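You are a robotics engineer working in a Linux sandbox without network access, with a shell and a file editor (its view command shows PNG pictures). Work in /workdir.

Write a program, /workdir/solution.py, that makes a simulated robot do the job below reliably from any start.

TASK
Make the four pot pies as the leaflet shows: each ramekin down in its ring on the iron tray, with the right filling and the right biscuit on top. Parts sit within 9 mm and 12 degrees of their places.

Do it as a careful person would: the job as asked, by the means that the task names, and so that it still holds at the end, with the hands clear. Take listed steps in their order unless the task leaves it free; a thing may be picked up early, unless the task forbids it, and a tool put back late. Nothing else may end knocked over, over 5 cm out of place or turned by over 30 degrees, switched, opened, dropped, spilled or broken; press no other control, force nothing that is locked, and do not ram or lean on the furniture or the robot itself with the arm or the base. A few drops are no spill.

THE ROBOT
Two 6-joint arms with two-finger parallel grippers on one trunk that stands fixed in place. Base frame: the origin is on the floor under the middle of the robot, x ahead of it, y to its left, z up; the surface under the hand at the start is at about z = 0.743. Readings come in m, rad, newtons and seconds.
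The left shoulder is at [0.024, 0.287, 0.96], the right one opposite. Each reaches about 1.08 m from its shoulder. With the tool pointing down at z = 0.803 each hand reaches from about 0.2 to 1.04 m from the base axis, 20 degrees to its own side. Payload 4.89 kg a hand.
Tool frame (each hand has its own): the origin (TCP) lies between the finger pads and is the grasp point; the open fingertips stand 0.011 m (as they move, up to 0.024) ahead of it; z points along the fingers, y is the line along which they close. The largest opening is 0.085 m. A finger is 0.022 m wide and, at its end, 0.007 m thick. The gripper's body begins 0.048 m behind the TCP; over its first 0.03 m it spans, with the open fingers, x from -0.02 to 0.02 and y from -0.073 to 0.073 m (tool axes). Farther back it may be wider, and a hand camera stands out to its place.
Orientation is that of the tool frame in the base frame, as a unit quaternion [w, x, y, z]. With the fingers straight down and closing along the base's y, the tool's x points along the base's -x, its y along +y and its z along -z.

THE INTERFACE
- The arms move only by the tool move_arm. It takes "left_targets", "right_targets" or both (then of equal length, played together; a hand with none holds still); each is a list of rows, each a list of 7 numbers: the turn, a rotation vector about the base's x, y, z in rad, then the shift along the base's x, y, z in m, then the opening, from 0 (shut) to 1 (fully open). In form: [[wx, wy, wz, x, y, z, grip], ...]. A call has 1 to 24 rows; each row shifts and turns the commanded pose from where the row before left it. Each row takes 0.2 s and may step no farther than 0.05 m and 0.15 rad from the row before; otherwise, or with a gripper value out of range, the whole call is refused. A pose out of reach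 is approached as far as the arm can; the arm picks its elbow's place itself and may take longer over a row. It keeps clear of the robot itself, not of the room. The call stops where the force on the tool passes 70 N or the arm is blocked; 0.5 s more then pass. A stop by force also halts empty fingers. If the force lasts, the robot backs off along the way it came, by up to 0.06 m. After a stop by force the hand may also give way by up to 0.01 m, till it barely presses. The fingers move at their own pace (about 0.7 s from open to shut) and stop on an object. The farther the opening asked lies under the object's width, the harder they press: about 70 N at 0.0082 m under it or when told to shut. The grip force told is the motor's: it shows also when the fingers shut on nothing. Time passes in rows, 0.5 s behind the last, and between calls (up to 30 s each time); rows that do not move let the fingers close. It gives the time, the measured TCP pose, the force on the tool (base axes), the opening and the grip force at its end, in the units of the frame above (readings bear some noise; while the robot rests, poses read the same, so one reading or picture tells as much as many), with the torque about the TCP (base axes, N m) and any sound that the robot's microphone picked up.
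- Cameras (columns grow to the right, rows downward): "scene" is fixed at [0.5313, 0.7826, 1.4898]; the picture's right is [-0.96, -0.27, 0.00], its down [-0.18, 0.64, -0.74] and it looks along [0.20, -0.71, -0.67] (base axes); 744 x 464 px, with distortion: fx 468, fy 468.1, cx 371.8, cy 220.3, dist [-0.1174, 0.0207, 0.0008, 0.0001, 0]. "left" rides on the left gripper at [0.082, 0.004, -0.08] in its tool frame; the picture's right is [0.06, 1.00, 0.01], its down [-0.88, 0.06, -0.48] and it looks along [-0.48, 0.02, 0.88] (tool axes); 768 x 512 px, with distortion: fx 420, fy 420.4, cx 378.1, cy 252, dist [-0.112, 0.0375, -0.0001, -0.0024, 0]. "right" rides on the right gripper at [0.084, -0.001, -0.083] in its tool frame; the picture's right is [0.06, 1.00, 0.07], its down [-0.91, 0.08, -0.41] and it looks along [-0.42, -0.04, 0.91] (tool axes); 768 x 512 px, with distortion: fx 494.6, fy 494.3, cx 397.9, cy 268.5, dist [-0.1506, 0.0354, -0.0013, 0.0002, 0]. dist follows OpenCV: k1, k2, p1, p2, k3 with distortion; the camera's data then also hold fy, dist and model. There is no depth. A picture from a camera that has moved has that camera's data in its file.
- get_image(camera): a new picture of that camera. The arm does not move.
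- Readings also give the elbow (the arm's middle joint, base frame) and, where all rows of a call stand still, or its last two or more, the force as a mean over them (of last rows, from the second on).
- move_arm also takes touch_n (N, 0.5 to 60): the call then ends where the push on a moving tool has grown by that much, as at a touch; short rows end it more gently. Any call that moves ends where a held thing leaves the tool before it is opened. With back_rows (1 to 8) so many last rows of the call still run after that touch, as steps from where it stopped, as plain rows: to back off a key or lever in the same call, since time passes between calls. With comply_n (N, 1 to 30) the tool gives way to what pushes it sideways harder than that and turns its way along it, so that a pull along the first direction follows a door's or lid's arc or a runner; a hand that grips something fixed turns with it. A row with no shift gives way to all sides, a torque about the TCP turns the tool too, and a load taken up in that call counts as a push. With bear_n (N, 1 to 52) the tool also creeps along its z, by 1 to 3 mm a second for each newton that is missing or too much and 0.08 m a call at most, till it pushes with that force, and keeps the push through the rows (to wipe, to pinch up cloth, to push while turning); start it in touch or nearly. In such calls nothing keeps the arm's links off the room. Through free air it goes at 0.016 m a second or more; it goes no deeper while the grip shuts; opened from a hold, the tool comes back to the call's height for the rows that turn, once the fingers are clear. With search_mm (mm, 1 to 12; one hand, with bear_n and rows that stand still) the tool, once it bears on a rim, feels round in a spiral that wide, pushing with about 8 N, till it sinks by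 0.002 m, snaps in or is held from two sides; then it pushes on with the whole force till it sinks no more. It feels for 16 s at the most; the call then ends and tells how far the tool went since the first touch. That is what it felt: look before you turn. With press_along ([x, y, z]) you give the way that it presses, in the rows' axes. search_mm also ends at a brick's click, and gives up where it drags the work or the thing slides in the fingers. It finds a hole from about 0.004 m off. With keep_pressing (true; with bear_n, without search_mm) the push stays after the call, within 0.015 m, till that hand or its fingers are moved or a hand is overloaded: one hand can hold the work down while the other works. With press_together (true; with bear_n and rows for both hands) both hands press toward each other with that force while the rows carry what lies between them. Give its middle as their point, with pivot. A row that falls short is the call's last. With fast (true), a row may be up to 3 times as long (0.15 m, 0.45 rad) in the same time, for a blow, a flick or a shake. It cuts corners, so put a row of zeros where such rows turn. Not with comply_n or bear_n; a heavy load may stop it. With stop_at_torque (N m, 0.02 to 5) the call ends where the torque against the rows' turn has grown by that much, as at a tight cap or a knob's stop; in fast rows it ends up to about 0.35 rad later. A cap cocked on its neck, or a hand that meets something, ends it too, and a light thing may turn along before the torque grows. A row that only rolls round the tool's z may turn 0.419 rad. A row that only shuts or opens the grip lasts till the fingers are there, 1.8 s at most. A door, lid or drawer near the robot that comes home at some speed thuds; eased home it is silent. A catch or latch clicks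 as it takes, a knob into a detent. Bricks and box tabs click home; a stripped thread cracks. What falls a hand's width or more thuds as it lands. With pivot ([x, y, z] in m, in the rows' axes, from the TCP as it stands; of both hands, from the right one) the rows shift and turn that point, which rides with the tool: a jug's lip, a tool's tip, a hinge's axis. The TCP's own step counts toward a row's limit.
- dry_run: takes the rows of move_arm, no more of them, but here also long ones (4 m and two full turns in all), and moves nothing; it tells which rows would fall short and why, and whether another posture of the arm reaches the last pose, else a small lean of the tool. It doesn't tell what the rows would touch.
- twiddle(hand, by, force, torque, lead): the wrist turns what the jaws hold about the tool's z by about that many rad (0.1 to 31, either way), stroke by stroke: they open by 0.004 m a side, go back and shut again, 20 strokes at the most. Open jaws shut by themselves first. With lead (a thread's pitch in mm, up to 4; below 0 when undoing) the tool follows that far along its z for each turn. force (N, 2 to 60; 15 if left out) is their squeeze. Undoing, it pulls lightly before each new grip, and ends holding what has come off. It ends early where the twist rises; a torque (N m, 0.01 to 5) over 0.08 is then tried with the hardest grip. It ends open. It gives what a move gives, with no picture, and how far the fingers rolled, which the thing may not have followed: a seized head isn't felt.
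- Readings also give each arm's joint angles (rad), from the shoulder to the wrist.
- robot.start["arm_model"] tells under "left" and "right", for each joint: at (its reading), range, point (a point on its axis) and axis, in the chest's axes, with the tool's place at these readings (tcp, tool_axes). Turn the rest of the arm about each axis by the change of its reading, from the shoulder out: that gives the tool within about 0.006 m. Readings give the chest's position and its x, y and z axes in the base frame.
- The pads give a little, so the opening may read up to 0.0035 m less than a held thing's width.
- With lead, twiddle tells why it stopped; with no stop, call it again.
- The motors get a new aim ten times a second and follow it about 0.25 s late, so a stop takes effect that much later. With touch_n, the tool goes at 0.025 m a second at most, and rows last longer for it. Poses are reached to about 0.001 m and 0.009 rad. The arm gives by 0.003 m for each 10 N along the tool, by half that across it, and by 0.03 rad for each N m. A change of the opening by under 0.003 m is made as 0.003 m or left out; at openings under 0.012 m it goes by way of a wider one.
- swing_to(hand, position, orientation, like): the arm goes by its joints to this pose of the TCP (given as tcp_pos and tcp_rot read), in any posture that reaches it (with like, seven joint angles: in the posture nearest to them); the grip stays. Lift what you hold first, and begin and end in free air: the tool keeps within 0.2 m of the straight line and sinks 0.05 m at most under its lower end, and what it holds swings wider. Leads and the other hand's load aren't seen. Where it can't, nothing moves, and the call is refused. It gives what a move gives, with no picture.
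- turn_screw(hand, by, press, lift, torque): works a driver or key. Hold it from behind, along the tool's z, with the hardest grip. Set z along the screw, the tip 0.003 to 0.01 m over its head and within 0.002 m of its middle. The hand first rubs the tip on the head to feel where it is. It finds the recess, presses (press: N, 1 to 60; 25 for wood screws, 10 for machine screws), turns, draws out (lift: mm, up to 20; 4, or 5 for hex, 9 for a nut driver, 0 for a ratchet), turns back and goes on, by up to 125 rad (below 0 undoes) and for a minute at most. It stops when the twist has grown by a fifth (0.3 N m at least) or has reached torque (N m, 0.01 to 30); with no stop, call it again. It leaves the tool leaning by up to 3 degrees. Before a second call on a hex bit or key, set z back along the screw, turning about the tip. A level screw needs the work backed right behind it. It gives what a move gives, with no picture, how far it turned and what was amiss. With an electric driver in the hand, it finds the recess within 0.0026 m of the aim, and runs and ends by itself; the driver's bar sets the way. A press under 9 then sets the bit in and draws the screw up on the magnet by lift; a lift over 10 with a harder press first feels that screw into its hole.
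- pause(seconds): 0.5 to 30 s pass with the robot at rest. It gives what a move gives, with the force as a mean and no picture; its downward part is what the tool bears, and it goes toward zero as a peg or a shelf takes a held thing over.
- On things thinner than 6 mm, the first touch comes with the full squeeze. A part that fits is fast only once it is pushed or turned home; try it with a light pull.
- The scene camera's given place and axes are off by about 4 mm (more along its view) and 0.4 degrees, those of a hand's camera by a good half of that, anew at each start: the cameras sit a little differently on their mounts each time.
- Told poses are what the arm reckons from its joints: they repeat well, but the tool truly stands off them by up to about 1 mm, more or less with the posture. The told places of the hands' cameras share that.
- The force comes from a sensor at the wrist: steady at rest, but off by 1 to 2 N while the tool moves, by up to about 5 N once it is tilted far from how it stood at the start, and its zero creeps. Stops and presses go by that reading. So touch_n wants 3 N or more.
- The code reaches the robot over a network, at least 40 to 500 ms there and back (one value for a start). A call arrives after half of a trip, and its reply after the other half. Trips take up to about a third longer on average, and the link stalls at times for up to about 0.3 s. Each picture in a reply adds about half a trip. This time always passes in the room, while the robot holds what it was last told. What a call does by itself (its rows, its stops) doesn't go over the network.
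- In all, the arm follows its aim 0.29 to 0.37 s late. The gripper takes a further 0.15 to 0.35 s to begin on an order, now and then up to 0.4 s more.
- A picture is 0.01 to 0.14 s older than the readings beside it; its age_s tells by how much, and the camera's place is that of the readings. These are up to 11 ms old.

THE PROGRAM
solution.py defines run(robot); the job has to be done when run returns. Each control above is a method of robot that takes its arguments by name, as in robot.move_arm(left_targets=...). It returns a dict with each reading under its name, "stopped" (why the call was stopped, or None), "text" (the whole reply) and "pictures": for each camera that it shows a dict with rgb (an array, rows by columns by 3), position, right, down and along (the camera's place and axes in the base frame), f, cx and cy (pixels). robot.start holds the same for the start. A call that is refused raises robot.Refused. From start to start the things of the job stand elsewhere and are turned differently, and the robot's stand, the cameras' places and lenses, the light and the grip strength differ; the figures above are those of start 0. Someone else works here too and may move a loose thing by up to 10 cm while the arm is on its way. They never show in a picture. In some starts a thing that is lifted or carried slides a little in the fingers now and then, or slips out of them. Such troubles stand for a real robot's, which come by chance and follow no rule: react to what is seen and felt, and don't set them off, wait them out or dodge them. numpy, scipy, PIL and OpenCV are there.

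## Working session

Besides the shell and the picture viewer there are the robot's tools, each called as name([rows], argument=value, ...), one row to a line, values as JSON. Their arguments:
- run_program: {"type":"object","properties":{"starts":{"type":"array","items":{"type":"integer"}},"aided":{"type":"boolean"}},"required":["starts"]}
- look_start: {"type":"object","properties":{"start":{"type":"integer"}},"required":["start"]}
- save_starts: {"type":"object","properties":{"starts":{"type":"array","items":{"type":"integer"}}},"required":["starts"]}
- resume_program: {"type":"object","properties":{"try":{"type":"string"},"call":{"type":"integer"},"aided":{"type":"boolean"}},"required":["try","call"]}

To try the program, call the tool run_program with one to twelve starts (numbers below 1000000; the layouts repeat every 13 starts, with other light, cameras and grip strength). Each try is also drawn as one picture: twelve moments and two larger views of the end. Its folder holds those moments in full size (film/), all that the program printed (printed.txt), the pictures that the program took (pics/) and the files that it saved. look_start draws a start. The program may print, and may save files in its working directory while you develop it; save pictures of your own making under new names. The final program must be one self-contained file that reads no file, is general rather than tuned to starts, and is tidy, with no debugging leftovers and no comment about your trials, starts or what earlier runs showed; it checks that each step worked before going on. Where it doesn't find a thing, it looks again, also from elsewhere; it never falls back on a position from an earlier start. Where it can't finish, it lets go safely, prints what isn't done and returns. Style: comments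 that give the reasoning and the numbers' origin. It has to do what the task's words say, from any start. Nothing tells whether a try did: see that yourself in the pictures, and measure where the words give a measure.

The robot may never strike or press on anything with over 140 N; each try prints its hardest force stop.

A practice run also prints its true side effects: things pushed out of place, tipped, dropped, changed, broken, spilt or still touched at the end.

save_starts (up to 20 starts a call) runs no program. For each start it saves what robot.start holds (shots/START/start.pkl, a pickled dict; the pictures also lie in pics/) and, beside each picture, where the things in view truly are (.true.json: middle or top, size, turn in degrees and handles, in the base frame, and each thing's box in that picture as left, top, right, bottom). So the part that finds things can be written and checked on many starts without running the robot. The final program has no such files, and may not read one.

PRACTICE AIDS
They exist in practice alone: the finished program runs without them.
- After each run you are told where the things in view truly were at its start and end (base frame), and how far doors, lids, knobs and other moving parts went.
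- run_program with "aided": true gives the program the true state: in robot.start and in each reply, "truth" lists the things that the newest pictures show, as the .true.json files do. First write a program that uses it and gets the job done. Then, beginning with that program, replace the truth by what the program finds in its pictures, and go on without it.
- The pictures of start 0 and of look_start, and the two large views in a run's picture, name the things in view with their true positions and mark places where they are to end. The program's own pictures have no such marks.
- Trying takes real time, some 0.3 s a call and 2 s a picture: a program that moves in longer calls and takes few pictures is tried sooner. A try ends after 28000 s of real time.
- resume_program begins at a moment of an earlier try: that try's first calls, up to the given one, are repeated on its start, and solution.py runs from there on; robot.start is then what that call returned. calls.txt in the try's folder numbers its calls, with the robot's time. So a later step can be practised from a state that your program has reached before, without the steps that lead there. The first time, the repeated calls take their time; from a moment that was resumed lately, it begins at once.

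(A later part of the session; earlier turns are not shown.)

```bash
cd /workdir; cat src/22_find.py src/24_tall.py src/26_leaflet.py
```

```text
# ---------------------------------------------------------------- finding the kit

# The table in front of the robot, as far as the arms can work on it or touch things on it.
WORK_AREA = np.array([[0.5, -0.8], [1.25, 0.8]])
ROUGH_TABLE_Z = 0.743  # from the robot's data, good to a centimetre or so
CELL = 0.00125  # of the top views: about one pixel of a picture taken from survey height


def top_views(views, grid, grey=False):
    """Each picture as it looks on a level grid: the block of cells that it reaches, its log
    colours there, and which of those cells are in view."""
    coarse = 8  # projecting every eighth point and interpolating is as exact and much faster
    rows, columns = (np.arange(0, n, coarse) + (coarse - 1) / 2 for n in grid.shape[:2])
    points = (grid[0, 0] + rows[:, None, None] * (grid[1, 0] - grid[0, 0])
              + columns[:, None] * (grid[0, 1] - grid[0, 0]))
    between_points = np.s_[coarse // 2:-coarse // 2, coarse // 2:-coarse // 2]
    for view in views:
        left, top, width, height = cv2.boundingRect(view.sees(points).astype(np.uint8))
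        if width:
            pixels = view.project(points[top:top + height, left:left + width]).astype(np.float32)
            block = np.s_[top * coarse:(top + height) * coarse, left * coarse:(left + width) * coarse]
            seen = np.zeros(grid[block].shape[:2], np.uint8)
            pixels = cv2.resize(pixels, None, fx=coarse, fy=coarse)[:seen.shape[0], :seen.shape[1]]
            seen[between_points] = sample(view.clear, pixels, cv2.INTER_NEAREST)[between_points]
            yield block, sample(view.grey if grey else view.log, pixels), seen


def peaks(score, floor, spacing, most):
    """Indices of the highest local maxima of a map that lie above floor."""
    tops = np.argwhere((score == ndimage.maximum_filter(score, spacing)) & (score > floor))
    return sorted(map(tuple, tops), key=lambda index: -score[index])[:most]


def edge_field(views, grid):
    """Edge directions on a level plane, averaged over the views.

    Directions are kept as doubled angles, so that dark-to-light and light-to-dark agree, and
    strength saturates, so that a pale biscuit on pale wood counts like anything else. Edges
    that lie at another height fall on other cells in each view and average out.
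    """
    total = np.zeros(grid.shape[:2] + (2,), np.float32)
    count = np.zeros(grid.shape[:2], np.float32)
    for block, image, seen in top_views(views, grid):
        gx, gy = cv2.Sobel(image, -1, 0, 1), cv2.Sobel(image, -1, 1, 0)
        xx, yy, xy = (np.einsum("ijk,ijk->ij", *pair) for pair in ((gx, gx), (gy, gy), (gx, gy)))
        grain = 4 * np.median((xx + yy)[::3, ::3]) + 0.005
        total[block] += np.dstack([xx - yy, 2 * xy]) * (seen / (xx + yy + grain))[..., None]
        count[block] += seen
    return total / np.maximum(count, 1)[..., None]


def outline_score(directions, edges):
    """For each cell, how well an outline centred there runs along the edges (at most 1)."""
    cells = np.round(edges[:, 0, :2] / CELL).astype(int)
    half = np.abs(cells).max() + 2
    dx, dy, _ = (edges[:, 1] - edges[:, 0]).T
    across = 2 * np.arctan2(dx, -dy)
    kernel = np.zeros((2 * half + 1, 2 * half + 1, 2), np.float32)
    np.add.at(kernel, tuple(cells.T + half), np.c_[np.cos(across), np.sin(across)] / len(edges))
    kernel = cv2.GaussianBlur(kernel, (0, 0), 0.6)
    return sum(cv2.filter2D(directions[..., k], -1, kernel[..., k], borderType=cv2.BORDER_CONSTANT)
               for k in range(2))


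def name_in(view, part, shaded=False):
    """Tell a part by its outline and colours; None if the colours fit no part of that outline.

    Colours are compared only within the picture, which cancels both the light and the camera's
    cast. Each limit lies about halfway between what the sorts of parts measure. In the
    shade of a hand close by, a biscuit is even only in hue.
    """
    points = part.disc(0.1, 0.45 if part.shape.period else 0.8)
    points = points[view.sees(points)]
    if len(points) < 200:
        return None
    face = view.colours(points)
    lightness = np.median(face[:, 0]) - np.percentile(view.log[::8, ::8, 0], 85)
    if part.shape is RAMEKIN:
        # Ramekins are white inside, with their colour on the rim. The tray's rings have
        # much the same outline, but are black.
        redness = (np.median(view.colours(part.disc(0.94, 0.965)), 0) - np.median(face, 0)) @ [1, 0, -1]
        colour = "red" if redness > 0.28 else "blue" if redness < -0.13 else "white"
        return f"{colour} ramekin" if lightness > -1.0 else None
    ramp = np.c_[points[:, :2] - part.position[:2], np.ones(len(points))]
    red, green, _ = (face - ramp @ np.linalg.lstsq(ramp, face, rcond=None)[0]).T  # without shadows
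    pale, usual, carrot = np.percentile(red - green, [4, 50, 94])
    dark, middle, light = np.percentile(green, [10, 50, 90])
    if part.shape is FILLING:
        return ("vegetable filling" if carrot - usual > 0.24 else
                "gravy filling" if light - middle > 0.17 and usual - pale > 0.05 else None)
    plain = carrot - pale < 0.14 if shaded else carrot - pale < 0.08 and light - dark < 0.2 and lightness > -0.5
    return next(name for name in SHAPES if SHAPES[name] is part.shape) if plain else None


def identified(part, views):
    """The part under the name that most of the views give it."""
    votes = [name_in(view, part) for view in views]
    return replace(part, name=max(votes, key=votes.count))


def rivals(a, b):
    """Whether two parts would take up the same room. Food may lie on other food, or in a ramekin."""
    low, high = sorted((a, b), key=lambda part: part.position[2])
    rise = high.position[2] - low.position[2]
    if (a.shape is RAMEKIN) == (b.shape is RAMEKIN):
        clash = rise < 0.7 * high.height
    else:  # a filling's top is 9 mm under the rim, and a biscuit stands out over it
        clash = high.shape is RAMEKIN and (low.shape is not FILLING or rise > 0.015)
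    return clash and apart(a.position, b.position) < max(a.radius, b.radius)


def find_parts(views, scale, area, floors):
    """All parts that stand in the area on one of these heights."""
    found, fields = [], {}
    for shape, floor in itertools.product(dict.fromkeys(SHAPES.values()), floors):
        z = floor + shape.height * scale
        grid = ground_grid(area, z, CELL)
        if z not in fields:
            fields[z] = edge_field(views, grid)
        score, yaws = np.zeros((2,) + grid.shape[:2], np.float32)
        # Steps of 8 degrees leave a point of the star at most 2 mm off.
        for yaw in np.arange(0, shape.period, np.radians(8)) if shape.period else [0.0]:
            turned = outline_score(fields[z], moved(shape.edges * scale, placement(turn=yaw * UP)))
            yaws[turned > score] = yaw
            score = np.maximum(score, turned)
        for index in peaks(score, 0.18, 15, 10):
            part = Thing(shape, scale, placement(grid[index], yaws[index] * UP))
            near = part.seen_by(views)[:8]
            # Where only a few views have to agree, chance fits better.
            if len(near) >= 2 and (part := part.fitted(near, 0.002)).support > 0.88 - 0.03 * len(near):
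                found.append(identified(part, near))
    parts = []
    while best := best_seen(part for part in found if part.name):
        parts.append(best)
        found = [part for part in found if not rivals(part, best)]
    return parts


def align_views(views, tray):
    """Let the tray's outline, seen from many sides, fix what the finger pads leave open:
    each camera's turn about the TCP. Gives the tray and each side's further mount error."""
    def mounts(change):
        return {"left": np.r_[0, 0, 0, change[7:10]], "right": np.r_[0, 0, 0, change[10:]]}

    def model(change):
        return [view.as_if_corrected(tray.nudged(change).edges(), mounts(change)[view.side]) for view in near]

    near = tray.seen_by(views)
    change, support = fit_edges(near, model, [0.01, 0.01, 0.02, 0, 0, 0.1, 0.04] + [0.005] * 6, 0.015)
    return replace(tray.nudged(change), support=support), mounts(change)


def find_tray(views):
    """The tray is a dark patch on a lighter ground whose outline fits.

    Gives what align_views gives, or None if there is no tray.
    """
    cell = 0.005
    grid = ground_grid(WORK_AREA, ROUGH_TABLE_Z, cell)
    light, count = np.zeros((2,) + grid.shape[:2])
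    for block, image, seen in top_views(views, grid):
        light[block] += image.max(2) * seen
        count[block] += seen
    light /= np.maximum(count, 1)
    light[count == 0] = np.median(light[count > 0])
    darker = ndimage.gaussian_filter(light, 0.14 / cell) - ndimage.gaussian_filter(light, 0.06 / cell)
    guesses = []
    for index, yaw in itertools.product(peaks(darker, 0.05, 20, 4), np.radians(np.arange(0, 180, 18))):
        tray = Thing(TRAY, 1.03, placement(grid[index], yaw * UP))
        if nearest := tray.seen_by(views)[:1]:  # one view only, since they don't agree closely yet
            for span in (0.035, 0.005):
                tray = tray.fitted(nearest, span, rise=0, lean=0, growth=0.05)
            if tray.support > WELL_SEEN and tray.seen_by(views):
                guesses.append(align_views(views, tray))
    # The plate is nearly square, so it takes all the views to tell it from one a quarter turn off.
    return max(guesses, key=lambda guess: guess[0].support, default=None)


# ---------------------------------------------------------------- whatever else stands on the table

# Agreement at which a point may be, and surely is, on some thing. Rims and caps reach 0.35 to 0.75.
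LIKELY, SURE = 0.17, 0.28


def agreement(views, grid):
    """How well the views agree on the edges at each point of a level grid (at most 1).

    The survey moves along y, so edges that run along y would agree at any height and are left out.
    """
    total_x, total_y, squares, count = np.zeros((4,) + grid.shape[:2], np.float32)
    for block, image, seen in top_views(views, grid, grey=True):
        gx, gy = cv2.Sobel(image, -1, 0, 1) * seen, cv2.Sobel(image, -1, 1, 0) * seen
        # Every edge that stands out from the grain, whose slope is about 0.12, counts alike.
        strength = np.abs(gy) / np.sqrt(cv2.blur(gy ** 2, (7, 7)) + 0.12 ** 2)
        gain = strength / (cv2.magnitude(gx, gy) + 1e-6)
        total_x[block] += gain * gx
        total_y[block] += gain * gy
        squares[block] += strength ** 2
        count[block] += seen
    # The mean product over all pairs of views. Three views or fewer agree by chance too easily.
    products = (total_x ** 2 + total_y ** 2 - squares) / np.maximum(count * (count - 1), 8)
    return cv2.GaussianBlur(products, (0, 0), 3)


def solid_points(views, table_z):
    """Points on the surfaces of things, up to a tall bottle's height, and how sure each is."""
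    layers = []
    for z in table_z + np.arange(0, 0.29, 0.0035):
        grid = ground_grid(WORK_AREA, z, 0.002)
        score = agreement(views, grid)[::3, ::3]
        layers.append(np.c_[grid[::3, ::3][score > LIKELY], score[score > LIKELY]])
    points, score = np.concatenate(layers)[:, :3], np.concatenate(layers)[:, 3]
    # Chance agreements borrow edges that belong to a better point on the same line of sight.
    wins, sightings = np.zeros((2, len(points)))
    for view in views:
        seen = view.sees(points)
        cells = tuple((view.project(points[seen]) / 8).astype(int).T[::-1])
        best = np.zeros(view.clear[::8, ::8].shape)
        np.maximum.at(best, cells, score[seen])
        wins[seen] += score[seen] > 0.8 * best[cells]
        sightings += seen
    kept = wins >= np.maximum(2, sightings / 2)
    return points[kept], score[kept]


def tall_things(points, score, table_z):
    """The highest point in each 15 mm square that holds something taller than the kit's parts."""
    tall = points[:, 2] > table_z + 0.07
    points, sure = points[tall], points[tall & (score > SURE)]
    # A cap or a rim gives dozens of sure points, chance only two or three.
    sure = sure[cKDTree(sure).query_ball_point(sure, 0.025, return_length=True) >= 8]
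    points = points[cKDTree(sure[:, :2]).query(points[:, :2])[0] < 0.02]
    points = points[np.argsort(-points[:, 2])]
    return points[np.unique(np.round(points[:, :2] / 0.015), axis=0, return_index=True)[1]]


# ---------------------------------------------------------------- the leaflet

# Places on the sheet are counted in sheet widths from the middle of its lower edge,
# so its scale is its width.
SHEET_HEIGHT = 0.715
SHEET_SLOPE = np.radians(60)  # given by its stand
SHEET = Shape(trace([[-0.5, 0], [0.5, 0], [0.5, SHEET_HEIGHT], [-0.5, SHEET_HEIGHT], [-0.5, 0]], 160), period=2 * np.pi)
# Where each ring's part is drawn, in the order of RINGS: the ramekins' walls in step 2,
# the fillings in steps 3 and 4, the biscuits in the view from above.
DRAWN_RAMEKINS = [(-0.144, 0.490), (-0.068, 0.472), (-0.170, 0.442), (-0.095, 0.423)]
DRAWN_FILLINGS = [(0.095, 0.512), (0.171, 0.494), (0.309, 0.474), (0.385, 0.456)]
PLAN_SCALE = 0.779  # sheet widths per metre of the kit, in the view from above
DRAWN_BISCUITS = (0.360, 0.1515) + PLAN_SCALE * RINGS[:, :2]


def find_leaflet(views, points, table_z):
    """The sheet is the one large surface among the solid points that has its stand's slope."""
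    points = points[points[:, 2] > table_z + 0.05]
    feet = points - [0, 0, table_z + 0.005]  # the stand holds the sheet 5 mm off the table
    distances = np.arange(0.3, 1.6, 0.002)

    def plane(yaw):
        distance = feet @ (heading(yaw) - UP / np.tan(SHEET_SLOPE))
        votes = ndimage.gaussian_filter1d(np.histogram(distance, distances)[0].astype(float), 1.5)
        best = distances[votes.argmax()] + 0.001
        return votes.max(), yaw, best, np.abs(distance - best) < 0.005

    votes, yaw, distance, on_plane = max(map(plane, np.radians(np.arange(-60, 61))))
    if votes < 30:  # a sheet gives a few hundred
        return None
    right = heading(yaw - np.pi / 2)
    along = np.sort(points[on_plane] @ right)
    run = max(np.split(along, np.flatnonzero(np.diff(along) > 0.012) + 1), key=len)
    low, high = np.percentile(run, [2, 98])
    foot = distance * heading(yaw) + (low + high) / 2 * right + (table_z + 0.005) * UP
    leaflet = Thing(SHEET, high - low, placement(foot, (yaw - np.pi / 2) * UP) @ placement(turn=(SHEET_SLOPE, 0, 0)))
    near = [view for view in views if view.sees([foot + 0.05 * UP]).all()]
    return best_seen([leaflet.fitted(near, 0.012, lean=0.02, growth=0.05)]) if near else None


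def printed(views, leaflet, places):
    """Log colours at places on the sheet, the paper's being zero; None if no view shows them all."""
    paper = leaflet.at(ground_grid([[-0.45, 0.05], [0.45, 0.65]], 0, 0.02)[..., :2].reshape(-1, 2))
    points = leaflet.at(places)
    colours = [view.colours(points) - np.percentile(view.colours(paper), 70, axis=0)
               for view in views if view.sees(points).all()]
    return np.mean(colours, axis=0) if colours else None


def read_biscuit(brightness, places):
    """The biscuit and quarter turn whose outline best matches a bright figure seen from above."""
    def match(choice):
        name, turn = choice
        outline = moved(PLAN_SCALE * SHAPES[name].outline, placement(turn=turn * UP))[:, :2].astype(np.float32)
        depth = [cv2.pointPolygonTest(outline, place, True) for place in places.tolist()]
        # The black line round the figure takes about 0.003 sheet widths off it.
        return np.corrcoef(np.clip(depth, 0.001, 0.005), brightness)[0, 1]

    return max(((name, turn) for name in SHAPES if "biscuit" in name for turn in np.arange(4) * np.pi / 2),
               key=match)


def read_leaflet(views, leaflet):
    """(ring, part's name, turn on the tray) for each part, in the order of the leaflet's steps.

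    None if a drawing is hidden or can't be told for sure.
    """
    spot = ground_grid([[-1, -1], [1.01, 1.01]], 0, 1 / 12)[..., :2].reshape(-1, 2)
    spot = spot[np.linalg.norm(spot, axis=1) <= 1]
    beside_arrow = np.r_[0.004 * spot - [0.015, 0], 0.004 * spot + [0.015, 0]]
    within_rim = 0.021 * spot
    walls, tops, figures = drawings = [
        [printed(views, leaflet, centre + patch) for centre in np.array(centres)]
        for centres, patch in ((DRAWN_RAMEKINS, beside_arrow), (DRAWN_FILLINGS, spot * [0.016, 0.012]),
                               (DRAWN_BISCUITS, within_rim))]
    if any(colours is None for row in drawings for colours in row):
        return None
    # Red stands about 0.55 over blue on the red ramekin, and as much under it on the blue one.
    redness = [np.median(wall @ [1, 0, -1]) for wall in walls]
    # The kit has two fillings of each kind. The vegetable ones print about 0.18 greener.
    greenness = [np.mean(top @ [-1, 2, -1]) for top in tops]
    if np.diff(np.sort(greenness))[1] < 0.06:
        return None
    ramekins = [(ring, "red ramekin" if red > 0.28 else "blue ramekin" if red < -0.22 else "white ramekin", 0.0)
                for ring, red in enumerate(redness)]
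    fillings = [(ring, "vegetable filling" if green > np.median(greenness) else "gravy filling", 0.0)
                for ring, green in enumerate(greenness)]
    biscuits = [(ring, *read_biscuit(np.exp(figure[:, 1]), within_rim)) for ring, figure in enumerate(figures)]
    return ramekins + fillings + biscuits
```

```bash
cd /workdir; cat src/30_arm.py src/40_plan.py src/50_table.py
```

```text
# ---------------------------------------------------------------- the arms

# A pose is [x, y, z, yaw, bank, tilt]. With all angles zero the fingers point down and close
# along y. Tilt turns about the closing line and swings the fingers towards the yaw's heading.
FINGERS_DOWN = placement(turn=(0, np.pi, 0))

# From the arm model in the robot's data.
SHOULDER = np.array([0.06, 0.42, 0.96])
UPPER_ARM, FOREARM, WRIST_OFFSET, WRIST_LINK, HAND_LENGTH = 0.425, 0.392, 0.134, 0.1, 0.242
ROLL_LIMIT = 3.054
MAX_ROWS = 24
ROW_SHIFT, ROW_TURN = 0.045, 0.14  # a little under what a row may do

# Balls (x, y, z, radius) in the tool frame, sized from the scene camera's pictures: the
# gripper's body and flange, the finger links, the camera with its bracket, the cable box.
HAND_BALLS = np.array([[0, 0, -0.09, 0.042], [0, 0, -0.13, 0.045], [0, 0, -0.17, 0.045], [0, 0, -0.21, 0.05],
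                       [0, 0.05, -0.07, 0.025], [0, -0.05, -0.07, 0.025],
                       [0.084, 0, -0.097, 0.026], [0.055, 0, -0.12, 0.025], [-0.042, 0, -0.1, 0.02]])
LINK_RADIUS = 0.06


class Setback(Exception):
    """A step didn't work, but can be tried again."""


class Stuck(Exception):
    """The job can't be finished."""


def tool_frame(pose):
    return (placement(pose[:3], pose[3] * UP) @ placement(turn=(pose[4], 0, 0))
            @ placement(turn=(0, -pose[5], 0)) @ FINGERS_DOWN)


def raised(pose, height):
    return np.r_[pose[:3] + height * UP, pose[3:]]


def with_radius(points, radius):
    return np.c_[points, np.full(len(points), radius)]


class Arm:
    """One arm with its gripper and hand camera."""

    def __init__(self, robot, side):
        self.robot, self.side = robot, side
        self.sign = 1 if side == "left" else -1
        self.shoulder = SHOULDER * [1, self.sign, 1]
        # Short of the table, above the tallest bottle, and out of the other arm's way.
        self.rest = np.array([0.5, 0.52 * self.sign, 1.15, 0, 0, 0])
        self.mount = np.zeros(6)
        self.asked_opening = MAX_OPENING
        self.load = None  # the part in the fingers, placed in the tool frame
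        self.note(robot.start)

    def note(self, reply):
        w, x, y, z = reply[f"{self.side}_tcp_rot"]
        self.tool = placement(reply[f"{self.side}_tcp_pos"], Rotation.from_quat([x, y, z, w]).as_rotvec())
        self.pose = self.pose_of(self.tool)
        self.opening = reply[f"{self.side}_grip_width"]
        self.squeeze = reply[f"{self.side}_gripper_force"]

    def bearing(self, tool):
        """Heading of the upright plane in which the upper arm and the forearm work."""
        x, y, _ = tool[:3, 3] - HAND_LENGTH * tool[:3, 2] - self.shoulder
        return np.arctan2(y, x) + self.sign * np.arcsin(min(1.0, WRIST_OFFSET / np.hypot(x, y)))

    def pose_of(self, tool):
        """The yaw is counted from the arm's bearing, so going evenly from one pose to
        another never takes the last joint through its stop."""
        yaw, bank, tilt = Rotation.from_matrix((tool @ FINGERS_DOWN)[:3, :3]).as_euler("ZXY") * [1, 1, -1]
        bearing = self.bearing(tool)
        return np.r_[tool[:3, 3], bearing + wrap(yaw - bearing), bank, tilt]

    def posture(self, pose):
        """The joints from elbow to wrist, the reach to spare, and the last joint's angle."""
        tool = tool_frame(pose)
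        tool_x, tool_y, tool_z, tcp = tool[:3].T
        bearing = self.bearing(tool)
        ahead, across = heading(bearing), heading(bearing + np.pi / 2)
        link = (tool_z @ ahead) * UP - tool_z[2] * ahead
        link /= np.linalg.norm(link)
        wrist = tcp - HAND_LENGTH * tool_z
        knee = wrist - WRIST_LINK * link
        span = knee + self.sign * WRIST_OFFSET * across - self.shoulder
        length = np.linalg.norm(span)
        fold = (UPPER_ARM ** 2 + length ** 2 - FOREARM ** 2) / (2 * UPPER_ARM * length)
        rise = np.arcsin(span[2] / length) + np.arccos(min(1.0, fold))
        elbow = self.shoulder + UPPER_ARM * (np.cos(rise) * ahead + np.sin(rise) * UP)
        roll = np.arctan2(-tool_y @ link, -tool_x @ link)
        return np.array([elbow, self.shoulder + span, knee, wrist]), UPPER_ARM + FOREARM - length, roll

    def within_reach(self, pose, spare=0.008):
        """The pose, drawn in towards the shoulder as far as it has to be."""
        pose = np.array(pose, float)
        for _ in range(5):
            lack = spare - self.posture(pose)[1]
            if lack < 0.0005:
                break
            pose[:3] -= lack * heading(self.bearing(tool_frame(pose)))
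        return pose

    def balls(self, pose, opening):
        """Balls that stand for the forearm, the hand and its load."""
        tool, joints = tool_frame(pose), self.posture(pose)[0]
        points = finger_boxes(opening).reshape(-1, 3)
        if self.load:
            points = np.r_[points, self.load.hull()]
        links = np.r_[np.linspace(joints[0], joints[1], 9), np.linspace(joints[1:3], joints[2:], 3).reshape(-1, 3)]
        return np.r_[with_radius(moved(points, tool), 0.0), with_radius(links, LINK_RADIUS),
                     np.c_[moved(HAND_BALLS[:, :3], tool), HAND_BALLS[:, 3]]]

    def play(self, rows, **options):
        """Run rows of [turn, shift]; gives the reason for a stop, or None."""
        rows = [[*map(float, row), float(self.asked_opening / MAX_OPENING)] for row in rows]
        for first in range(0, len(rows), MAX_ROWS):
            reply = self.robot.move_arm(**{f"{self.side}_targets": rows[first:first + MAX_ROWS]}, **options)
            self.note(reply)
            if reply["stopped"]:
                if "left the tool" in reply["stopped"]:
                    self.load = None
                return reply["stopped"]
        return None

    def follow(self, poses, step=ROW_SHIFT, **options):
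        """Go through the poses at up to step metres a row; gives the reason for a stop, or None."""
        path = [self.pose]
        for pose in poses:
            leg = pose - path[-1]
            # Summing the three angles errs on the safe side.
            count = int(max(np.linalg.norm(leg[:3]) / step, np.abs(leg[3:]).sum() / ROW_TURN)) + 1
            path += list(np.linspace(path[-1], pose, count + 1)[1:])
        rows = [np.r_[Rotation.from_matrix(tool_frame(b)[:3, :3] @ tool_frame(a)[:3, :3].T).as_rotvec(), (b - a)[:3]]
                for a, b in zip(path, path[1:])]
        return self.play(rows + [np.zeros(6)], **options)  # the still row lets the arm catch up

    def set_opening(self, opening):
        self.asked_opening = np.clip(opening, 0, MAX_OPENING)
        self.play(np.zeros((2, 6)))

    def picture(self):
        return self.robot.get_image(camera=self.side)["pictures"][self.side]

    def look(self):
        view = View(self.picture(), self.side, self.tool, self.opening)
        view.correct(self.mount)
        return view


# ---------------------------------------------------------------- planning

# What stands on the table is kept as upright posts (x, y, top, radius). Since nothing
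# overhangs, going straight up is always safe.
ROUTE_MARGIN = 0.012  # covers a part that has slid in the fingers, and the arm's lag in bends
HOVER = 0.05  # over a grip: from here the camera has the whole part in the middle of its picture
FINGER_ROOM = 0.016  # opening beyond a part's width; parts are seen to about 2 mm


def gaps(balls, posts):
    """How far each ball is beside each post, and how far above it."""
    beside = np.hypot(balls[:, :1] - posts[:, 0], balls[:, 1:2] - posts[:, 1]) - balls[:, 3:] - posts[:, 3]
    return beside, balls[:, 2:3] - balls[:, 3:] - posts[:, 2]


def route(arm, goal, posts, shunned=()):
    """Poses that lead to the goal: up, across and down.

    The way stays low, so that a part that slips out falls only a few centimetres.
    It bends round tall things, and round the shunned places, where that is worth it.
    """
    shift = goal - arm.pose
    shares = np.linspace(0, 1, int(max(apart(goal, arm.pose) / 0.025, np.abs(shift[3:]).sum() / ROW_TURN)) + 2)
    sideways = np.r_[-shift[1], shift[0], 0, 0, 0, 0]

    def lift(pose):
        beside, above = gaps(arm.balls(pose, arm.asked_opening), posts)
        return np.max(ROUTE_MARGIN - above[beside < ROUTE_MARGIN], initial=0.0)

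    def bent(bulge):
        poses = arm.pose + np.outer(shares, shift) + bulge * np.outer(np.sin(np.pi * shares), sideways)
        for _ in range(4):  # a raised hand reaches less far, and may then be over something else
            poses = np.array([arm.within_reach(pose) for pose in poses])
            lifts = ndimage.maximum_filter1d([lift(pose) for pose in poses], 3)
            if lifts.max() < 0.001:
                break
            z = poses[:, 2] + lifts
            poses[:, 2] = np.minimum(np.maximum.accumulate(z), np.maximum.accumulate(z[::-1])[::-1])  # no dips
        # Naming the two corners twice makes the hand stop there instead of cutting them.
        return np.array([arm.pose, poses[0], *poses, poses[-1], goal])

    def cost(poses):
        legs = np.diff(poses[:, :3], axis=0) * [1, 1, 3 if arm.load else 1]
        return np.linalg.norm(legs, axis=1).sum() + sum(
            0.05 for pose in poses for place in shunned if apart(pose, place) < 0.05)

    return min(map(bent, (0, 0.15, -0.15, 0.35, -0.35)), key=cost)[1:]


class Plan(NamedTuple):
    """How to take a part to a goal. The axes of both are named so that one hold fits both."""
    cost: float
    arm: Arm
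    part: Thing
    goal: Thing
    hold: np.ndarray  # the tool's frame in the part's
    width: float


def hold_for(part, grip, flip, tilt, depth):
    """The tool's frame in the part's, for fingers that reach about depth under its top."""
    across = placement(np.r_[grip.middle, 0] * part.scale, (grip.line - np.pi / 2) * UP)
    # A tilted pad dips one corner. It is set higher and farther forward, which
    # keeps that corner off the ground and the patch that touches in the middle.
    tip = np.array([PAD_HALF_WIDTH * np.sin(tilt), 0, 0.007 * abs(np.sin(tilt)) - depth])
    return (across @ placement(turn=(-grip.cant, 0, 0)) @ placement(turn=flip * UP) @ placement(tip, (0, -tilt, 0))
            @ FINGERS_DOWN @ placement((0, 0, -tip_ahead(grip.width * part.scale))))


def strain(arm, pose, opening, posts):
    """How awkward it is to work at a pose: zero with room all round, infinite if it can't be done."""
    _, spare, roll = arm.posture(raised(pose, HOVER))
    # Farther than 0.3 m across the middle, the hand would come near the resting one.
    if spare < 0.012 or abs(roll) > ROLL_LIMIT - 0.2 or pose[1] * arm.sign < -0.3:
        return np.inf
    room = np.maximum(*gaps(arm.balls(pose, opening), posts)).min(0)
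    if room.min() < 0.002:
        return np.inf
    return (np.maximum(0, 1 - room / 0.02) ** 2).sum() + 0.1 * max(0, 1 - spare / 0.04)


def plan_move(arms, part, goal, posts_there, posts_at_goal, depth):
    """The least awkward way for one of the arms to take the part to the goal; None if there is none."""
    def choices(thing, arm, hold, opening, posts):
        """A round thing can be taken from any side, another from those from which it looks the same."""
        for angle in np.arange(0, 2 * np.pi - 0.01, thing.shape.period or np.radians(15)):
            turned = thing.turned(angle)
            pose = arm.pose_of(turned.frame @ hold)
            if (cost := strain(arm, pose, opening, posts)) < np.inf:
                yield cost, pose[3], turned

    best = None
    # Tilting the hand by 30 degrees adds 0.11 m to its reach, but upright it grips best.
    for tilt in np.radians([0, -10, 10, -20, 20, -30, 30, -38]):
        if best and best.cost < abs(tilt):
            break
        for arm, grip, flip in itertools.product(arms, part.shape.grips, (0, np.pi)):
            hold, width = hold_for(part, grip, flip, tilt, depth), grip.width * part.scale
            picks = list(choices(part.levelled(), arm, hold, width + FINGER_ROOM, posts_there))
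            places = choices(goal, arm, hold, width + FINGER_ROOM, posts_at_goal) if picks else ()
            for (pick_cost, pick_yaw, taken), (place_cost, place_yaw, left) in itertools.product(picks, places):
                cost = pick_cost + place_cost + abs(tilt) + 0.02 * abs(place_yaw - pick_yaw)
                cost += 0.005 * abs(pick_yaw - arm.pose[3]) + 0.05 * np.linalg.norm(arm.pose[:3] - part.position)
                if not best or cost < best.cost:
                    best = Plan(cost, arm, taken, left, hold, width)
    return best


# ---------------------------------------------------------------- what is where

TALLEST = 0.28  # a sauce bottle, with some to spare
# How far under a part's top the fingers reach: half a ramekin's wall, and as little of
# the food as holds it well, since the fingers can't follow it into the ramekin.
RAMEKIN_DEPTH, FOOD_DEPTH = 0.019, 0.010
RIM_CLEARANCE = 0.0045  # of the fingertips when they let go of food; a tilt takes up to 2.5 mm of it


def sits_at(part, goal):
    """The task allows 9 mm and 12 degrees; what the cameras may be off by is taken away from that.

    A ramekin that rests on its ring's rim leans by only 6 degrees, so it gets a closer limit.
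    A filling needs no margin, since the wall keeps one that lies flat within the task's limits.
    """
    distance, angle = {RAMEKIN: (0.007, 4), FILLING: (0.009, 12)}.get(part.shape, (0.007, 9))
    return (part.name == goal.name and apart(part.position, goal.position) < distance
            and abs(part.position[2] - goal.position[2]) < distance
            and max(part.slant, abs(wrap(part.facing(goal.yaw).yaw - goal.yaw))) < np.radians(angle))


class Table:
    """What the cameras have found on the table, and what the leaflet asks for."""

    def __init__(self):
        self.tray = self.leaflet = self.tall = None
        self.parts, self.recipe = [], []

    @property
    def z(self):
        return self.tray.position[2]

    def goals(self):
        """Each part as it is to sit in the end."""
        floors = RINGS.copy()
        for ring, name, turn in self.recipe:
            shape, scale = SHAPES[name], self.tray.scale
            top = (floors[ring] + shape.height * UP) * scale
            floors[ring, 2] += RAMEKIN_FLOOR if shape is RAMEKIN else shape.height
            yield Thing(shape, scale, self.tray.frame @ placement(top, turn * UP), name)

    def open_goals(self):
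        return [goal for goal in self.goals() if not any(sits_at(part, goal) for part in self.parts)]

    def loose(self):
        return [part for part in self.parts if not any(sits_at(part, goal) for goal in self.goals())]

    def lacks(self, name):
        return sum(part.name == name for part in self.parts) < sum(goal.name == name for goal in self.goals())

    def stack_at(self, place):
        return [part for part in self.parts if apart(part.position, place) < 0.015]

    def on_top_of(self, thing):
        return [part for part in self.stack_at(thing.position) if part.position[2] > thing.position[2] + 0.012]

    def update(self, views, area, floors):
        """Forget the parts that have gone, and take in those that the views show in the area."""
        if self.leaflet:  # its drawings look like parts
            for view in views:
                view.hide(self.leaflet.edges()[:, 0])
        self.parts = [part for part in self.parts
                      if self.on_top_of(part) or not part.gone_from(part.seen_by(views)[:4])]
        self.parts += [part for part in find_parts(views, self.tray.scale, area, floors)
                       if not any(rivals(part, known) for known in self.parts)]

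    def renew(self, tray, views):
        """Take in a survey. What is in its place has gone wherever the tray went."""
        loose = self.loose()
        self.parts = [part if part in loose else part.moved_by(tray.frame @ np.linalg.inv(self.tray.frame))
                      for part in self.parts]
        self.tray = tray
        points, score = solid_points(views, self.z)
        self.leaflet = find_leaflet(views, points[score > SURE], self.z)
        self.tall = tall_things(points, score, self.z)
        self.update(views, WORK_AREA, [self.z, self.z + BOARD_THICKNESS])

    def posts(self, floor, without=(), wary=True):
        """Everything as posts, with one so wide that it stands for a floor at the given height.

        A thin neck or a clear cap may go unseen, so when wary, strange things count as 6 cm taller.
        """
        posts = [[0, 0, floor, 10]]
        posts += [[*part.position[:2], part.hull()[:, 2].max(), part.radius] for part in self.parts if part not in without]
        handles = self.tray.at(list(itertools.product((-0.14, -0.122, 0.122, 0.14), np.linspace(-0.035, 0.035, 5), [0.024])))
        sheet, tall = np.zeros((0, 3)), self.tall
        if self.leaflet:
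            sheet = self.leaflet.at(list(itertools.product(np.linspace(-0.5, 0.5, 12), np.linspace(0, SHEET_HEIGHT, 6))))
            tall = tall[cKDTree(sheet).query(tall)[0] > 0.04]
        if wary:
            tall = tall + np.outer(np.clip(self.z + TALLEST - tall[:, 2], 0, 0.06), UP)
        # Of a bottle only the cap may have been seen, so it is taken to be 35 mm wider all round.
        return np.r_[posts, with_radius(handles, 0.01), with_radius(sheet + 0.01 * UP, 0.02),
                     with_radius(tall + 0.015 * UP, 0.035)]

    def route_posts(self):
        """Loose parts may have been moved meanwhile, so the floor is as high as the highest of them."""
        if not self.tray:
            return np.array([[0, 0, ROUGH_TABLE_Z + TALLEST + 0.02, 10]])
        return self.posts(max([self.z + 0.03] + [part.position[2] for part in self.loose()]))

    def free_spots(self):
        """Places to put a part down for a while. Between things that stand on the table, there is table."""
        known = [part.position for part in self.parts] + list(self.tray.at(1.6 * RINGS))
        known += [self.leaflet.position] if self.leaflet else []
        spots = ground_grid(WORK_AREA, self.z, 0.03).reshape(-1, 3)
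        spots = spots[Delaunay(np.array(known)[:, :2]).find_simplex(spots[:, :2]) >= 0]
        room = 0.05  # a ramekin's radius and a finger
        off_tray = np.abs(moved(spots, np.linalg.inv(self.tray.frame))[:, :2]) > TRAY_HALF * self.tray.scale + room
        clear = gaps(with_radius(spots, room), self.posts(self.z)[1:])[0] > 0
        return spots[off_tray.any(1) & clear.all(1)]

    def plan(self, arms, part, goal):
        """How one arm takes the part to where it is let go over the goal; None if neither can."""
        stack = self.stack_at(goal.position)
        usual = RAMEKIN_DEPTH if part.shape is RAMEKIN else FOOD_DEPTH
        # Half the depth is for a part that hardly stands out, such as a biscuit on a pie.
        for depth, wary in ((usual, True), (usual, False), (usual / 2, False)):
            drop = max([0] + [base.position[2] + RIM_CLEARANCE + depth - goal.position[2]
                              for base in stack if base.shape is RAMEKIN and base is not part])
            plan = plan_move(arms, part, goal.moved_by(placement(drop * UP)),
                             self.posts(self.z, [part], wary), self.posts(self.z, [part, *stack], wary), depth)
            if plan:
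                return plan
        return None

    def plan_relay(self, arms, part):
        """How to take the part to a free spot from which it can go on to its place; None if there is no way."""
        goal = next(goal for goal in [*self.open_goals(), part] if goal.name == part.name)
        spots = sorted(self.free_spots(), key=lambda spot: max(apart(spot, arm.shoulder) for arm in arms))
        for spot, yaw in itertools.product(spots[:30:3], (goal.yaw, part.yaw)):
            # The spot may be on the board. If it isn't, the part drops by the board's thickness.
            between = replace(part, frame=placement(spot + (BOARD_THICKNESS + part.height) * UP, yaw * UP))
            if (plan := self.plan(arms, part, between)) and self.plan(arms, between, goal):
                return plan
        return None
```

```bash
cd /workdir; cat src/60_job.py; cat dev/log.sh; ls runs/017_start35
```

```text
# ---------------------------------------------------------------- the job

MAX_SURVEYS = 5
MAX_MOVES = 36  # twelve parts, relays, and a good many second tries
PLACE_HOVER = 0.035  # over where a part is let go: a filling then clears the rim by 2 cm


def survey_poses(arm, offset):
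    """Two rows of views over the arm's half of the table, with the camera looking nearly straight down.

    For the far row the hand is turned round, which puts the camera 0.16 m farther out.
    """
    row = (offset + 0.1 * np.arange(7)) * arm.sign
    near = [[0.72, y, 1.17, 0, 0, np.radians(-12)] for y in row]
    far = [[0.88, y, 1.16, arm.bearing(tool_frame([0.88, y, 1.16, 0, 0, 0])) - arm.sign * (ROLL_LIMIT - 0.17),
            0, np.radians(-25)] for y in row[::-1]]
    return [arm.within_reach(pose, 0.02) for pose in near + far]


def likeliest(fits, expected, view):
    """The best of several fits of a part in one close view; None if even that one is no good.

    Each millimetre from where it was expected has to earn itself by one per cent of the outline.
    Clutter often fits 0.7 of an outline here, and a ramekin's floor that of a filling.
    """
    part = max(fits, key=lambda fit: fit.support - 10 * np.linalg.norm(fit.hull() - expected.hull(), axis=1).mean())
    if part.support > 0.75 and (part.shape is RAMEKIN or name_in(view, part, shaded=True) == part.name):
        return part
    return None


def confirmed(part, view):
    """The part as this view shows it; None if it isn't there, or is something else."""
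    # One view tells height only by size, and a filling stays a little narrower after a grip.
    doubt = {"rise": 0.001, "growth": 0.02} if part.shape in (FILLING, ROUND) else {}
    # Several first guesses, since a rim has two edges only 3 mm apart.
    shifts = itertools.product((0, -0.003, 0.003), (0, -0.003, 0.003), [0])
    return likeliest((part.moved_by(placement(shift)).fitted([view], 0.003, **doubt) for shift in shifts), part, view)


def grip(arm, part, width):
    """Close the fingers on the part; tells whether they feel it.

    Food is held with about 2 to 5 N, under the 7 N that dent it. A filling pushes back by 0.3 to
    1.3 N for each millimetre. A biscuit does by 5 N, and may crack if the jaws aim 2 mm into it.
    """
    if part.shape is RAMEKIN:
        arm.set_opening(0)
        return arm.opening > 0.002
    first, more, enough = (0.0037, 0.0009, 2.0) if part.shape is FILLING else (0.0003, 0.0003, 1.5)
    for step in range(6):
        opening = width - first - step * more
        if step:
            arm.set_opening(opening + 0.0045)  # the gripper makes no step under 3 mm
        arm.set_opening(opening)
        if arm.squeeze > enough:
            break
    return arm.squeeze > 0.7


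def find_load(arm, view):
    """The held part as the view shows it; None if it isn't there. It may have slid between the pads."""
    gripped = arm.load.moved_by(arm.tool)
    edges = np.r_[gripped.shape.edges, gripped.near_foot(view)]

    def slid(change):
        return arm.load.moved_by(arm.tool @ placement(change[:3], change[3:]))

    def fit(x, z, swivel):
        guess = np.array([x, 0, z, 0, swivel, 0])
        change, support = fit_edges([view], lambda change: [slid(guess + change).at(edges)],
                                    [0.002, 0.0007, 0.004, 0.015, 0.05, 0.03], 0.003)
        return replace(slid(guess + change), support=support)

    guesses = itertools.product((0, -0.005, 0.005), (0, 0.004, 0.008, 0.012), (0, -0.14, 0.14))
    held = likeliest(itertools.starmap(fit, guesses), gripped, view)
    if not held:
        return None
    # Along the line of sight one view is good to 3 mm only, so a slide has to show across it.
    sight = (gripped.foot - view.position) / np.linalg.norm(gripped.foot - view.position)
    return held if np.linalg.norm(np.cross(held.foot - gripped.foot, sight)) > 0.002 else gripped


class Cook:
    """Does the job, with one arm at a time."""

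    def __init__(self, robot):
        self.arms = [Arm(robot, "left"), Arm(robot, "right")]
        self.arm = self.arms[1]  # the one that may be over the table
        self.table = Table()
        self.surveys = 0
        self.tray_in_doubt = False
        self.taken_at = None  # the pose in which the held part was gripped

    def go(self, arm, pose, all_the_way=True):
        """Bring the arm to the pose, or else only as far down towards it as is safe in any case."""
        if arm is not self.arm:  # the arms don't avoid each other
            self.go(self.arm, self.arm.rest)
            self.arm = arm
        # Food that slipped into the wrong ramekin could not be fished out again.
        shunned = [part.position for part in self.table.parts if arm.load and apart(part.position, pose) > 0.03
                   and part.shape is RAMEKIN]
        poses = route(arm, pose, self.table.route_posts(), shunned)
        if stop := arm.follow(poses if all_the_way else poses[:-1], 0.025 if arm.load else ROW_SHIFT):
            raise Setback(f"the {arm.side} arm stopped on its way: {stop}")

    def look_from(self, arm, position, yaw, tilt):
        arm.asked_opening = MAX_OPENING
        self.go(arm, arm.within_reach([*position, yaw, 0, tilt]), all_the_way=False)
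        return arm.look()

    def nearest_arm(self, place):
        return min(self.arms, key=lambda arm: apart(arm.shoulder, place))

    def survey(self, sought):
        """Look over the whole table, each time from other places."""
        if self.surveys == MAX_SURVEYS:
            raise Stuck(f"{sought} can't be found")
        offset = 0.05 - 0.02 * self.surveys
        self.surveys += 1
        views = []
        for arm in self.arms:
            arm.asked_opening = MAX_OPENING
            pictures, own = [], []
            for pose in survey_poses(arm, offset):
                self.go(arm, pose, all_the_way=False)
                pictures.append(arm.picture())
                own.append(View(pictures[-1], arm.side, arm.tool, arm.opening))
            arm.mount = calibrate_mount(pictures, arm.side, own[0].tool, arm.opening)
            for view in own:
                view.correct(arm.mount)
            views += own
        if found := find_tray(views):
            tray, mounts = found
            for arm in self.arms:
                arm.mount = arm.mount + mounts[arm.side]
            for view in views:
                view.correct(mounts[view.side])
            # The tray is the same after a half turn. Its front is the side that faces the robot.
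            self.table.renew(tray.facing(self.table.tray.yaw if self.table.tray else -np.pi / 2), views)
        self.tray_in_doubt = not found

    def read(self):
        """Read the leaflet from close by, from at least two sides since the fingers hide some of it."""
        leaflet, views = self.table.leaflet, []
        middle, yaw = leaflet.at([0, SHEET_HEIGHT / 2]), leaflet.yaw + np.pi / 2
        for back, right in ((0.2, 0), (0.2, 0.11), (0.2, -0.08), (0.26, 0.05), (0.16, 0.06), (0.16, -0.03)):
            position = middle - back * heading(yaw) + right * heading(leaflet.yaw) + back * UP
            views.append(self.look_from(self.nearest_arm(middle), position, yaw, np.radians(28)))
            leaflet = leaflet.fitted(views, 0.005, lean=0.02, growth=0.02)
            if len(views) > 1 and (recipe := read_leaflet(views, leaflet)):
                return recipe
        raise Stuck("the leaflet can't be read")

    def look_around(self, place):
        """Find the parts within 0.16 m of a place, also those that lie on the tray or on other parts."""
        arm, table = self.nearest_arm(place), self.table
        above = np.r_[place[:2], table.z + 0.24]
        yaw = arm.bearing(tool_frame([*above, 0, 0, 0]))
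        views = [self.look_from(arm, above + 0.06 * heading(yaw + turn), yaw, np.radians(-10))
                 for turn in np.arange(4) * np.pi / 2]
        self.tray_in_doubt |= table.tray.gone_from(table.tray.seen_by(views))
        if not self.tray_in_doubt:
            floors = table.z + np.array([0, BOARD_THICKNESS, 0.018, 0.028, 0.038, 0.048])
            table.update(views, [place[:2] - 0.16, place[:2] + 0.16], floors)

    def take(self, plan, known):
        """Grip the part where it is now, and lift it."""
        arm = plan.arm
        arm.asked_opening = min(plan.width + FINGER_ROOM, MAX_OPENING)
        self.go(arm, raised(arm.pose_of(plan.part.frame @ plan.hold), HOVER))
        self.table.parts.remove(known)
        part = confirmed(known.facing(plan.part.yaw), arm.look())
        if not part:
            raise Setback(f"the {known.name} isn't where it was")
        part = part.levelled()
        self.taken_at = arm.pose_of(part.frame @ plan.hold)
        above = arm.pose_of(part.frame @ placement(0.03 * UP) @ plan.hold)
        if arm.follow([above]) or arm.follow([self.taken_at], 0.004, touch_n=5):
            raise Setback(f"the fingers met something at the {part.name}")
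        if not grip(arm, part, plan.width):
            raise Setback(f"the fingers missed the {part.name}")
        squash = 1 if part.shape is RAMEKIN else min(1, arm.opening / plan.width)
        arm.load = part.moved_by(np.diag([1, squash, 1, 1]) @ np.linalg.inv(arm.tool))
        stop = arm.follow([raised(self.taken_at, HOVER)], 0.02)
        if not stop and confirmed(part, arm.look()):
            arm.load = None
        if stop or not arm.load:
            raise Setback(f"the {part.name} didn't come up with the hand")

    def aim(self, goal, view):
        """The goal, if the view doesn't show that its tray or ramekin has gone. Food is centred on the rim."""
        table = self.table
        if min(apart(goal.position, ring) for ring in table.tray.at(RINGS)) > 0.015:
            return goal  # only a free spot
        if goal.shape is RAMEKIN:
            base = table.tray
            for part in table.parts:
                view.hide(part.hull())
        else:
            base = next(part for part in table.stack_at(goal.position) if part.shape is RAMEKIN)
            goal = goal.moved_by(placement((base.position - goal.position) * [1, 1, 0]))
        if base.gone_from([view]):
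            raise Setback(f"the place for the {goal.name} isn't where it was")
        return goal

    def put(self, plan, goal):
        """Carry the held part to its goal, put it down there and see that it sits right."""
        arm = plan.arm
        planned = arm.pose_of(plan.goal.frame @ plan.hold)
        self.go(arm, raised(planned, PLACE_HOVER))
        view = arm.look()
        held = find_load(arm, view)
        if not held:
            raise Setback(f"the {goal.name} isn't in the fingers as it was gripped")
        view.hide(held.hull())
        target = self.aim(plan.goal, view)
        turn = placement(turn=wrap(target.yaw - held.yaw) * UP)
        pose = arm.pose_of(placement(target.foot) @ turn @ placement(-held.foot) @ arm.tool)
        if held.shape is not RAMEKIN:
            pose[2] = planned[2]  # what counts is the fingertips' height over the rim
        self.set_down(pose)
        part = confirmed(target.moved_by(placement((goal.position - target.position) * UP)), arm.look())
        if not (part and sits_at(part, goal)):
            raise Setback(f"the {goal.name} doesn't sit in its place yet")
        self.table.parts.append(part)

    def set_down(self, pose):
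        """Lower the held part to the pose, a ramekin until it bears, then let go and rise."""
        arm = self.arm
        if stop := arm.follow([np.r_[pose[:2], arm.pose[2], pose[3:]], raised(pose, 0.016)], 0.01):
            raise Setback(f"the {arm.side} arm stopped on its way down: {stop}")
        if arm.load.shape is RAMEKIN:
            arm.follow([raised(pose, -BOARD_THICKNESS - 0.004)], 0.002, touch_n=4)
        else:
            arm.follow([pose], 0.003, touch_n=4)
        self.let_go()

    def let_go(self):
        arm = self.arm
        arm.set_opening(arm.opening + 0.012)
        arm.load = None
        arm.follow([arm.within_reach(raised(arm.pose, HOVER))], 0.02)

    def put_back(self):
        """Empty the hand after a setback. What it still holds goes back where it came from."""
        if self.arm.load:
            with contextlib.suppress(Setback):  # it slipped out on the way
                self.go(self.arm, raised(self.taken_at, PLACE_HOVER))
                return self.set_down(self.taken_at)
        return self.let_go()

    def fetch(self, goal):
        """Bring a part to the goal, or at least nearer to it. What lies in its place is dealt with first."""
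        table = self.table
        loose = sorted(table.loose(), key=lambda part: apart(part.position, goal.position))
        in_the_way = [part for part in loose if apart(part.position, goal.position) < part.radius + goal.radius]
        parts = in_the_way or [part for part in loose if part.name == goal.name]
        for part in parts:
            if part.name == goal.name and (plan := table.plan(self.arms, part, goal)):
                self.take(plan, part)
                return self.put(plan, goal)
        for part in parts:
            if plan := table.plan_relay(self.arms, part):
                self.take(plan, part)
                return self.put(plan, plan.goal)
        raise Stuck(f"the {parts[0].name} can't be gripped where it lies")

    def recover(self):
        """Look where a step went wrong, and where its part has been put back."""
        place = self.arm.pose
        self.put_back()
        self.look_around(self.arm.pose)
        if apart(place, self.arm.pose) > 0.12:
            self.look_around(place)

    def make_pies(self):
        table = self.table
        while not table.leaflet:
            self.survey("the leaflet" if table.tray else "the tray")
        table.recipe = self.read()
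        for _ in range(MAX_MOVES):
            goal = next(iter(table.open_goals()), None)
            try:
                if self.tray_in_doubt:
                    self.survey("the tray")
                elif goal and table.lacks(goal.name):
                    self.survey(f"a {goal.name}")
                elif goal:
                    self.fetch(goal)
                else:  # a last look, in case a finished pie has been disturbed
                    self.look_around(table.tray.position)
                    if not self.tray_in_doubt and not table.open_goals():
                        return
            except Setback as setback:
                print(f"Looking again, because {setback}.")
                self.recover()
        raise Stuck("too many steps have gone wrong")


def run(robot):
    cook = Cook(robot)
    try:
        cook.make_pies()
        print("The four pies are made.")
    except (Stuck, Setback, robot.Refused) as reason:
        left = ", ".join(goal.name for goal in cook.table.open_goals()) or "all parts"
        print(f"Not finished, because {reason}. Not in place: {left}.")
    with contextlib.suppress(Setback, robot.Refused):
        if cook.arm.load:
            cook.put_back()
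        cook.go(cook.arm, cook.arm.rest)
#!/bin/sh
grep -v '^\.\.\.\|^  *$' /workdir/runs/$1*/printed.txt | sed 's/np.float64//g; s/array//g; s/stopped in row [0-9]* ([a-z]* hand)://; s/the force on the tool chang.*/TOUCH/' | cut -c1-${2:-150}
calls.txt
film
film.png
looks.pkl
pics
printed.txt
solution.py
```

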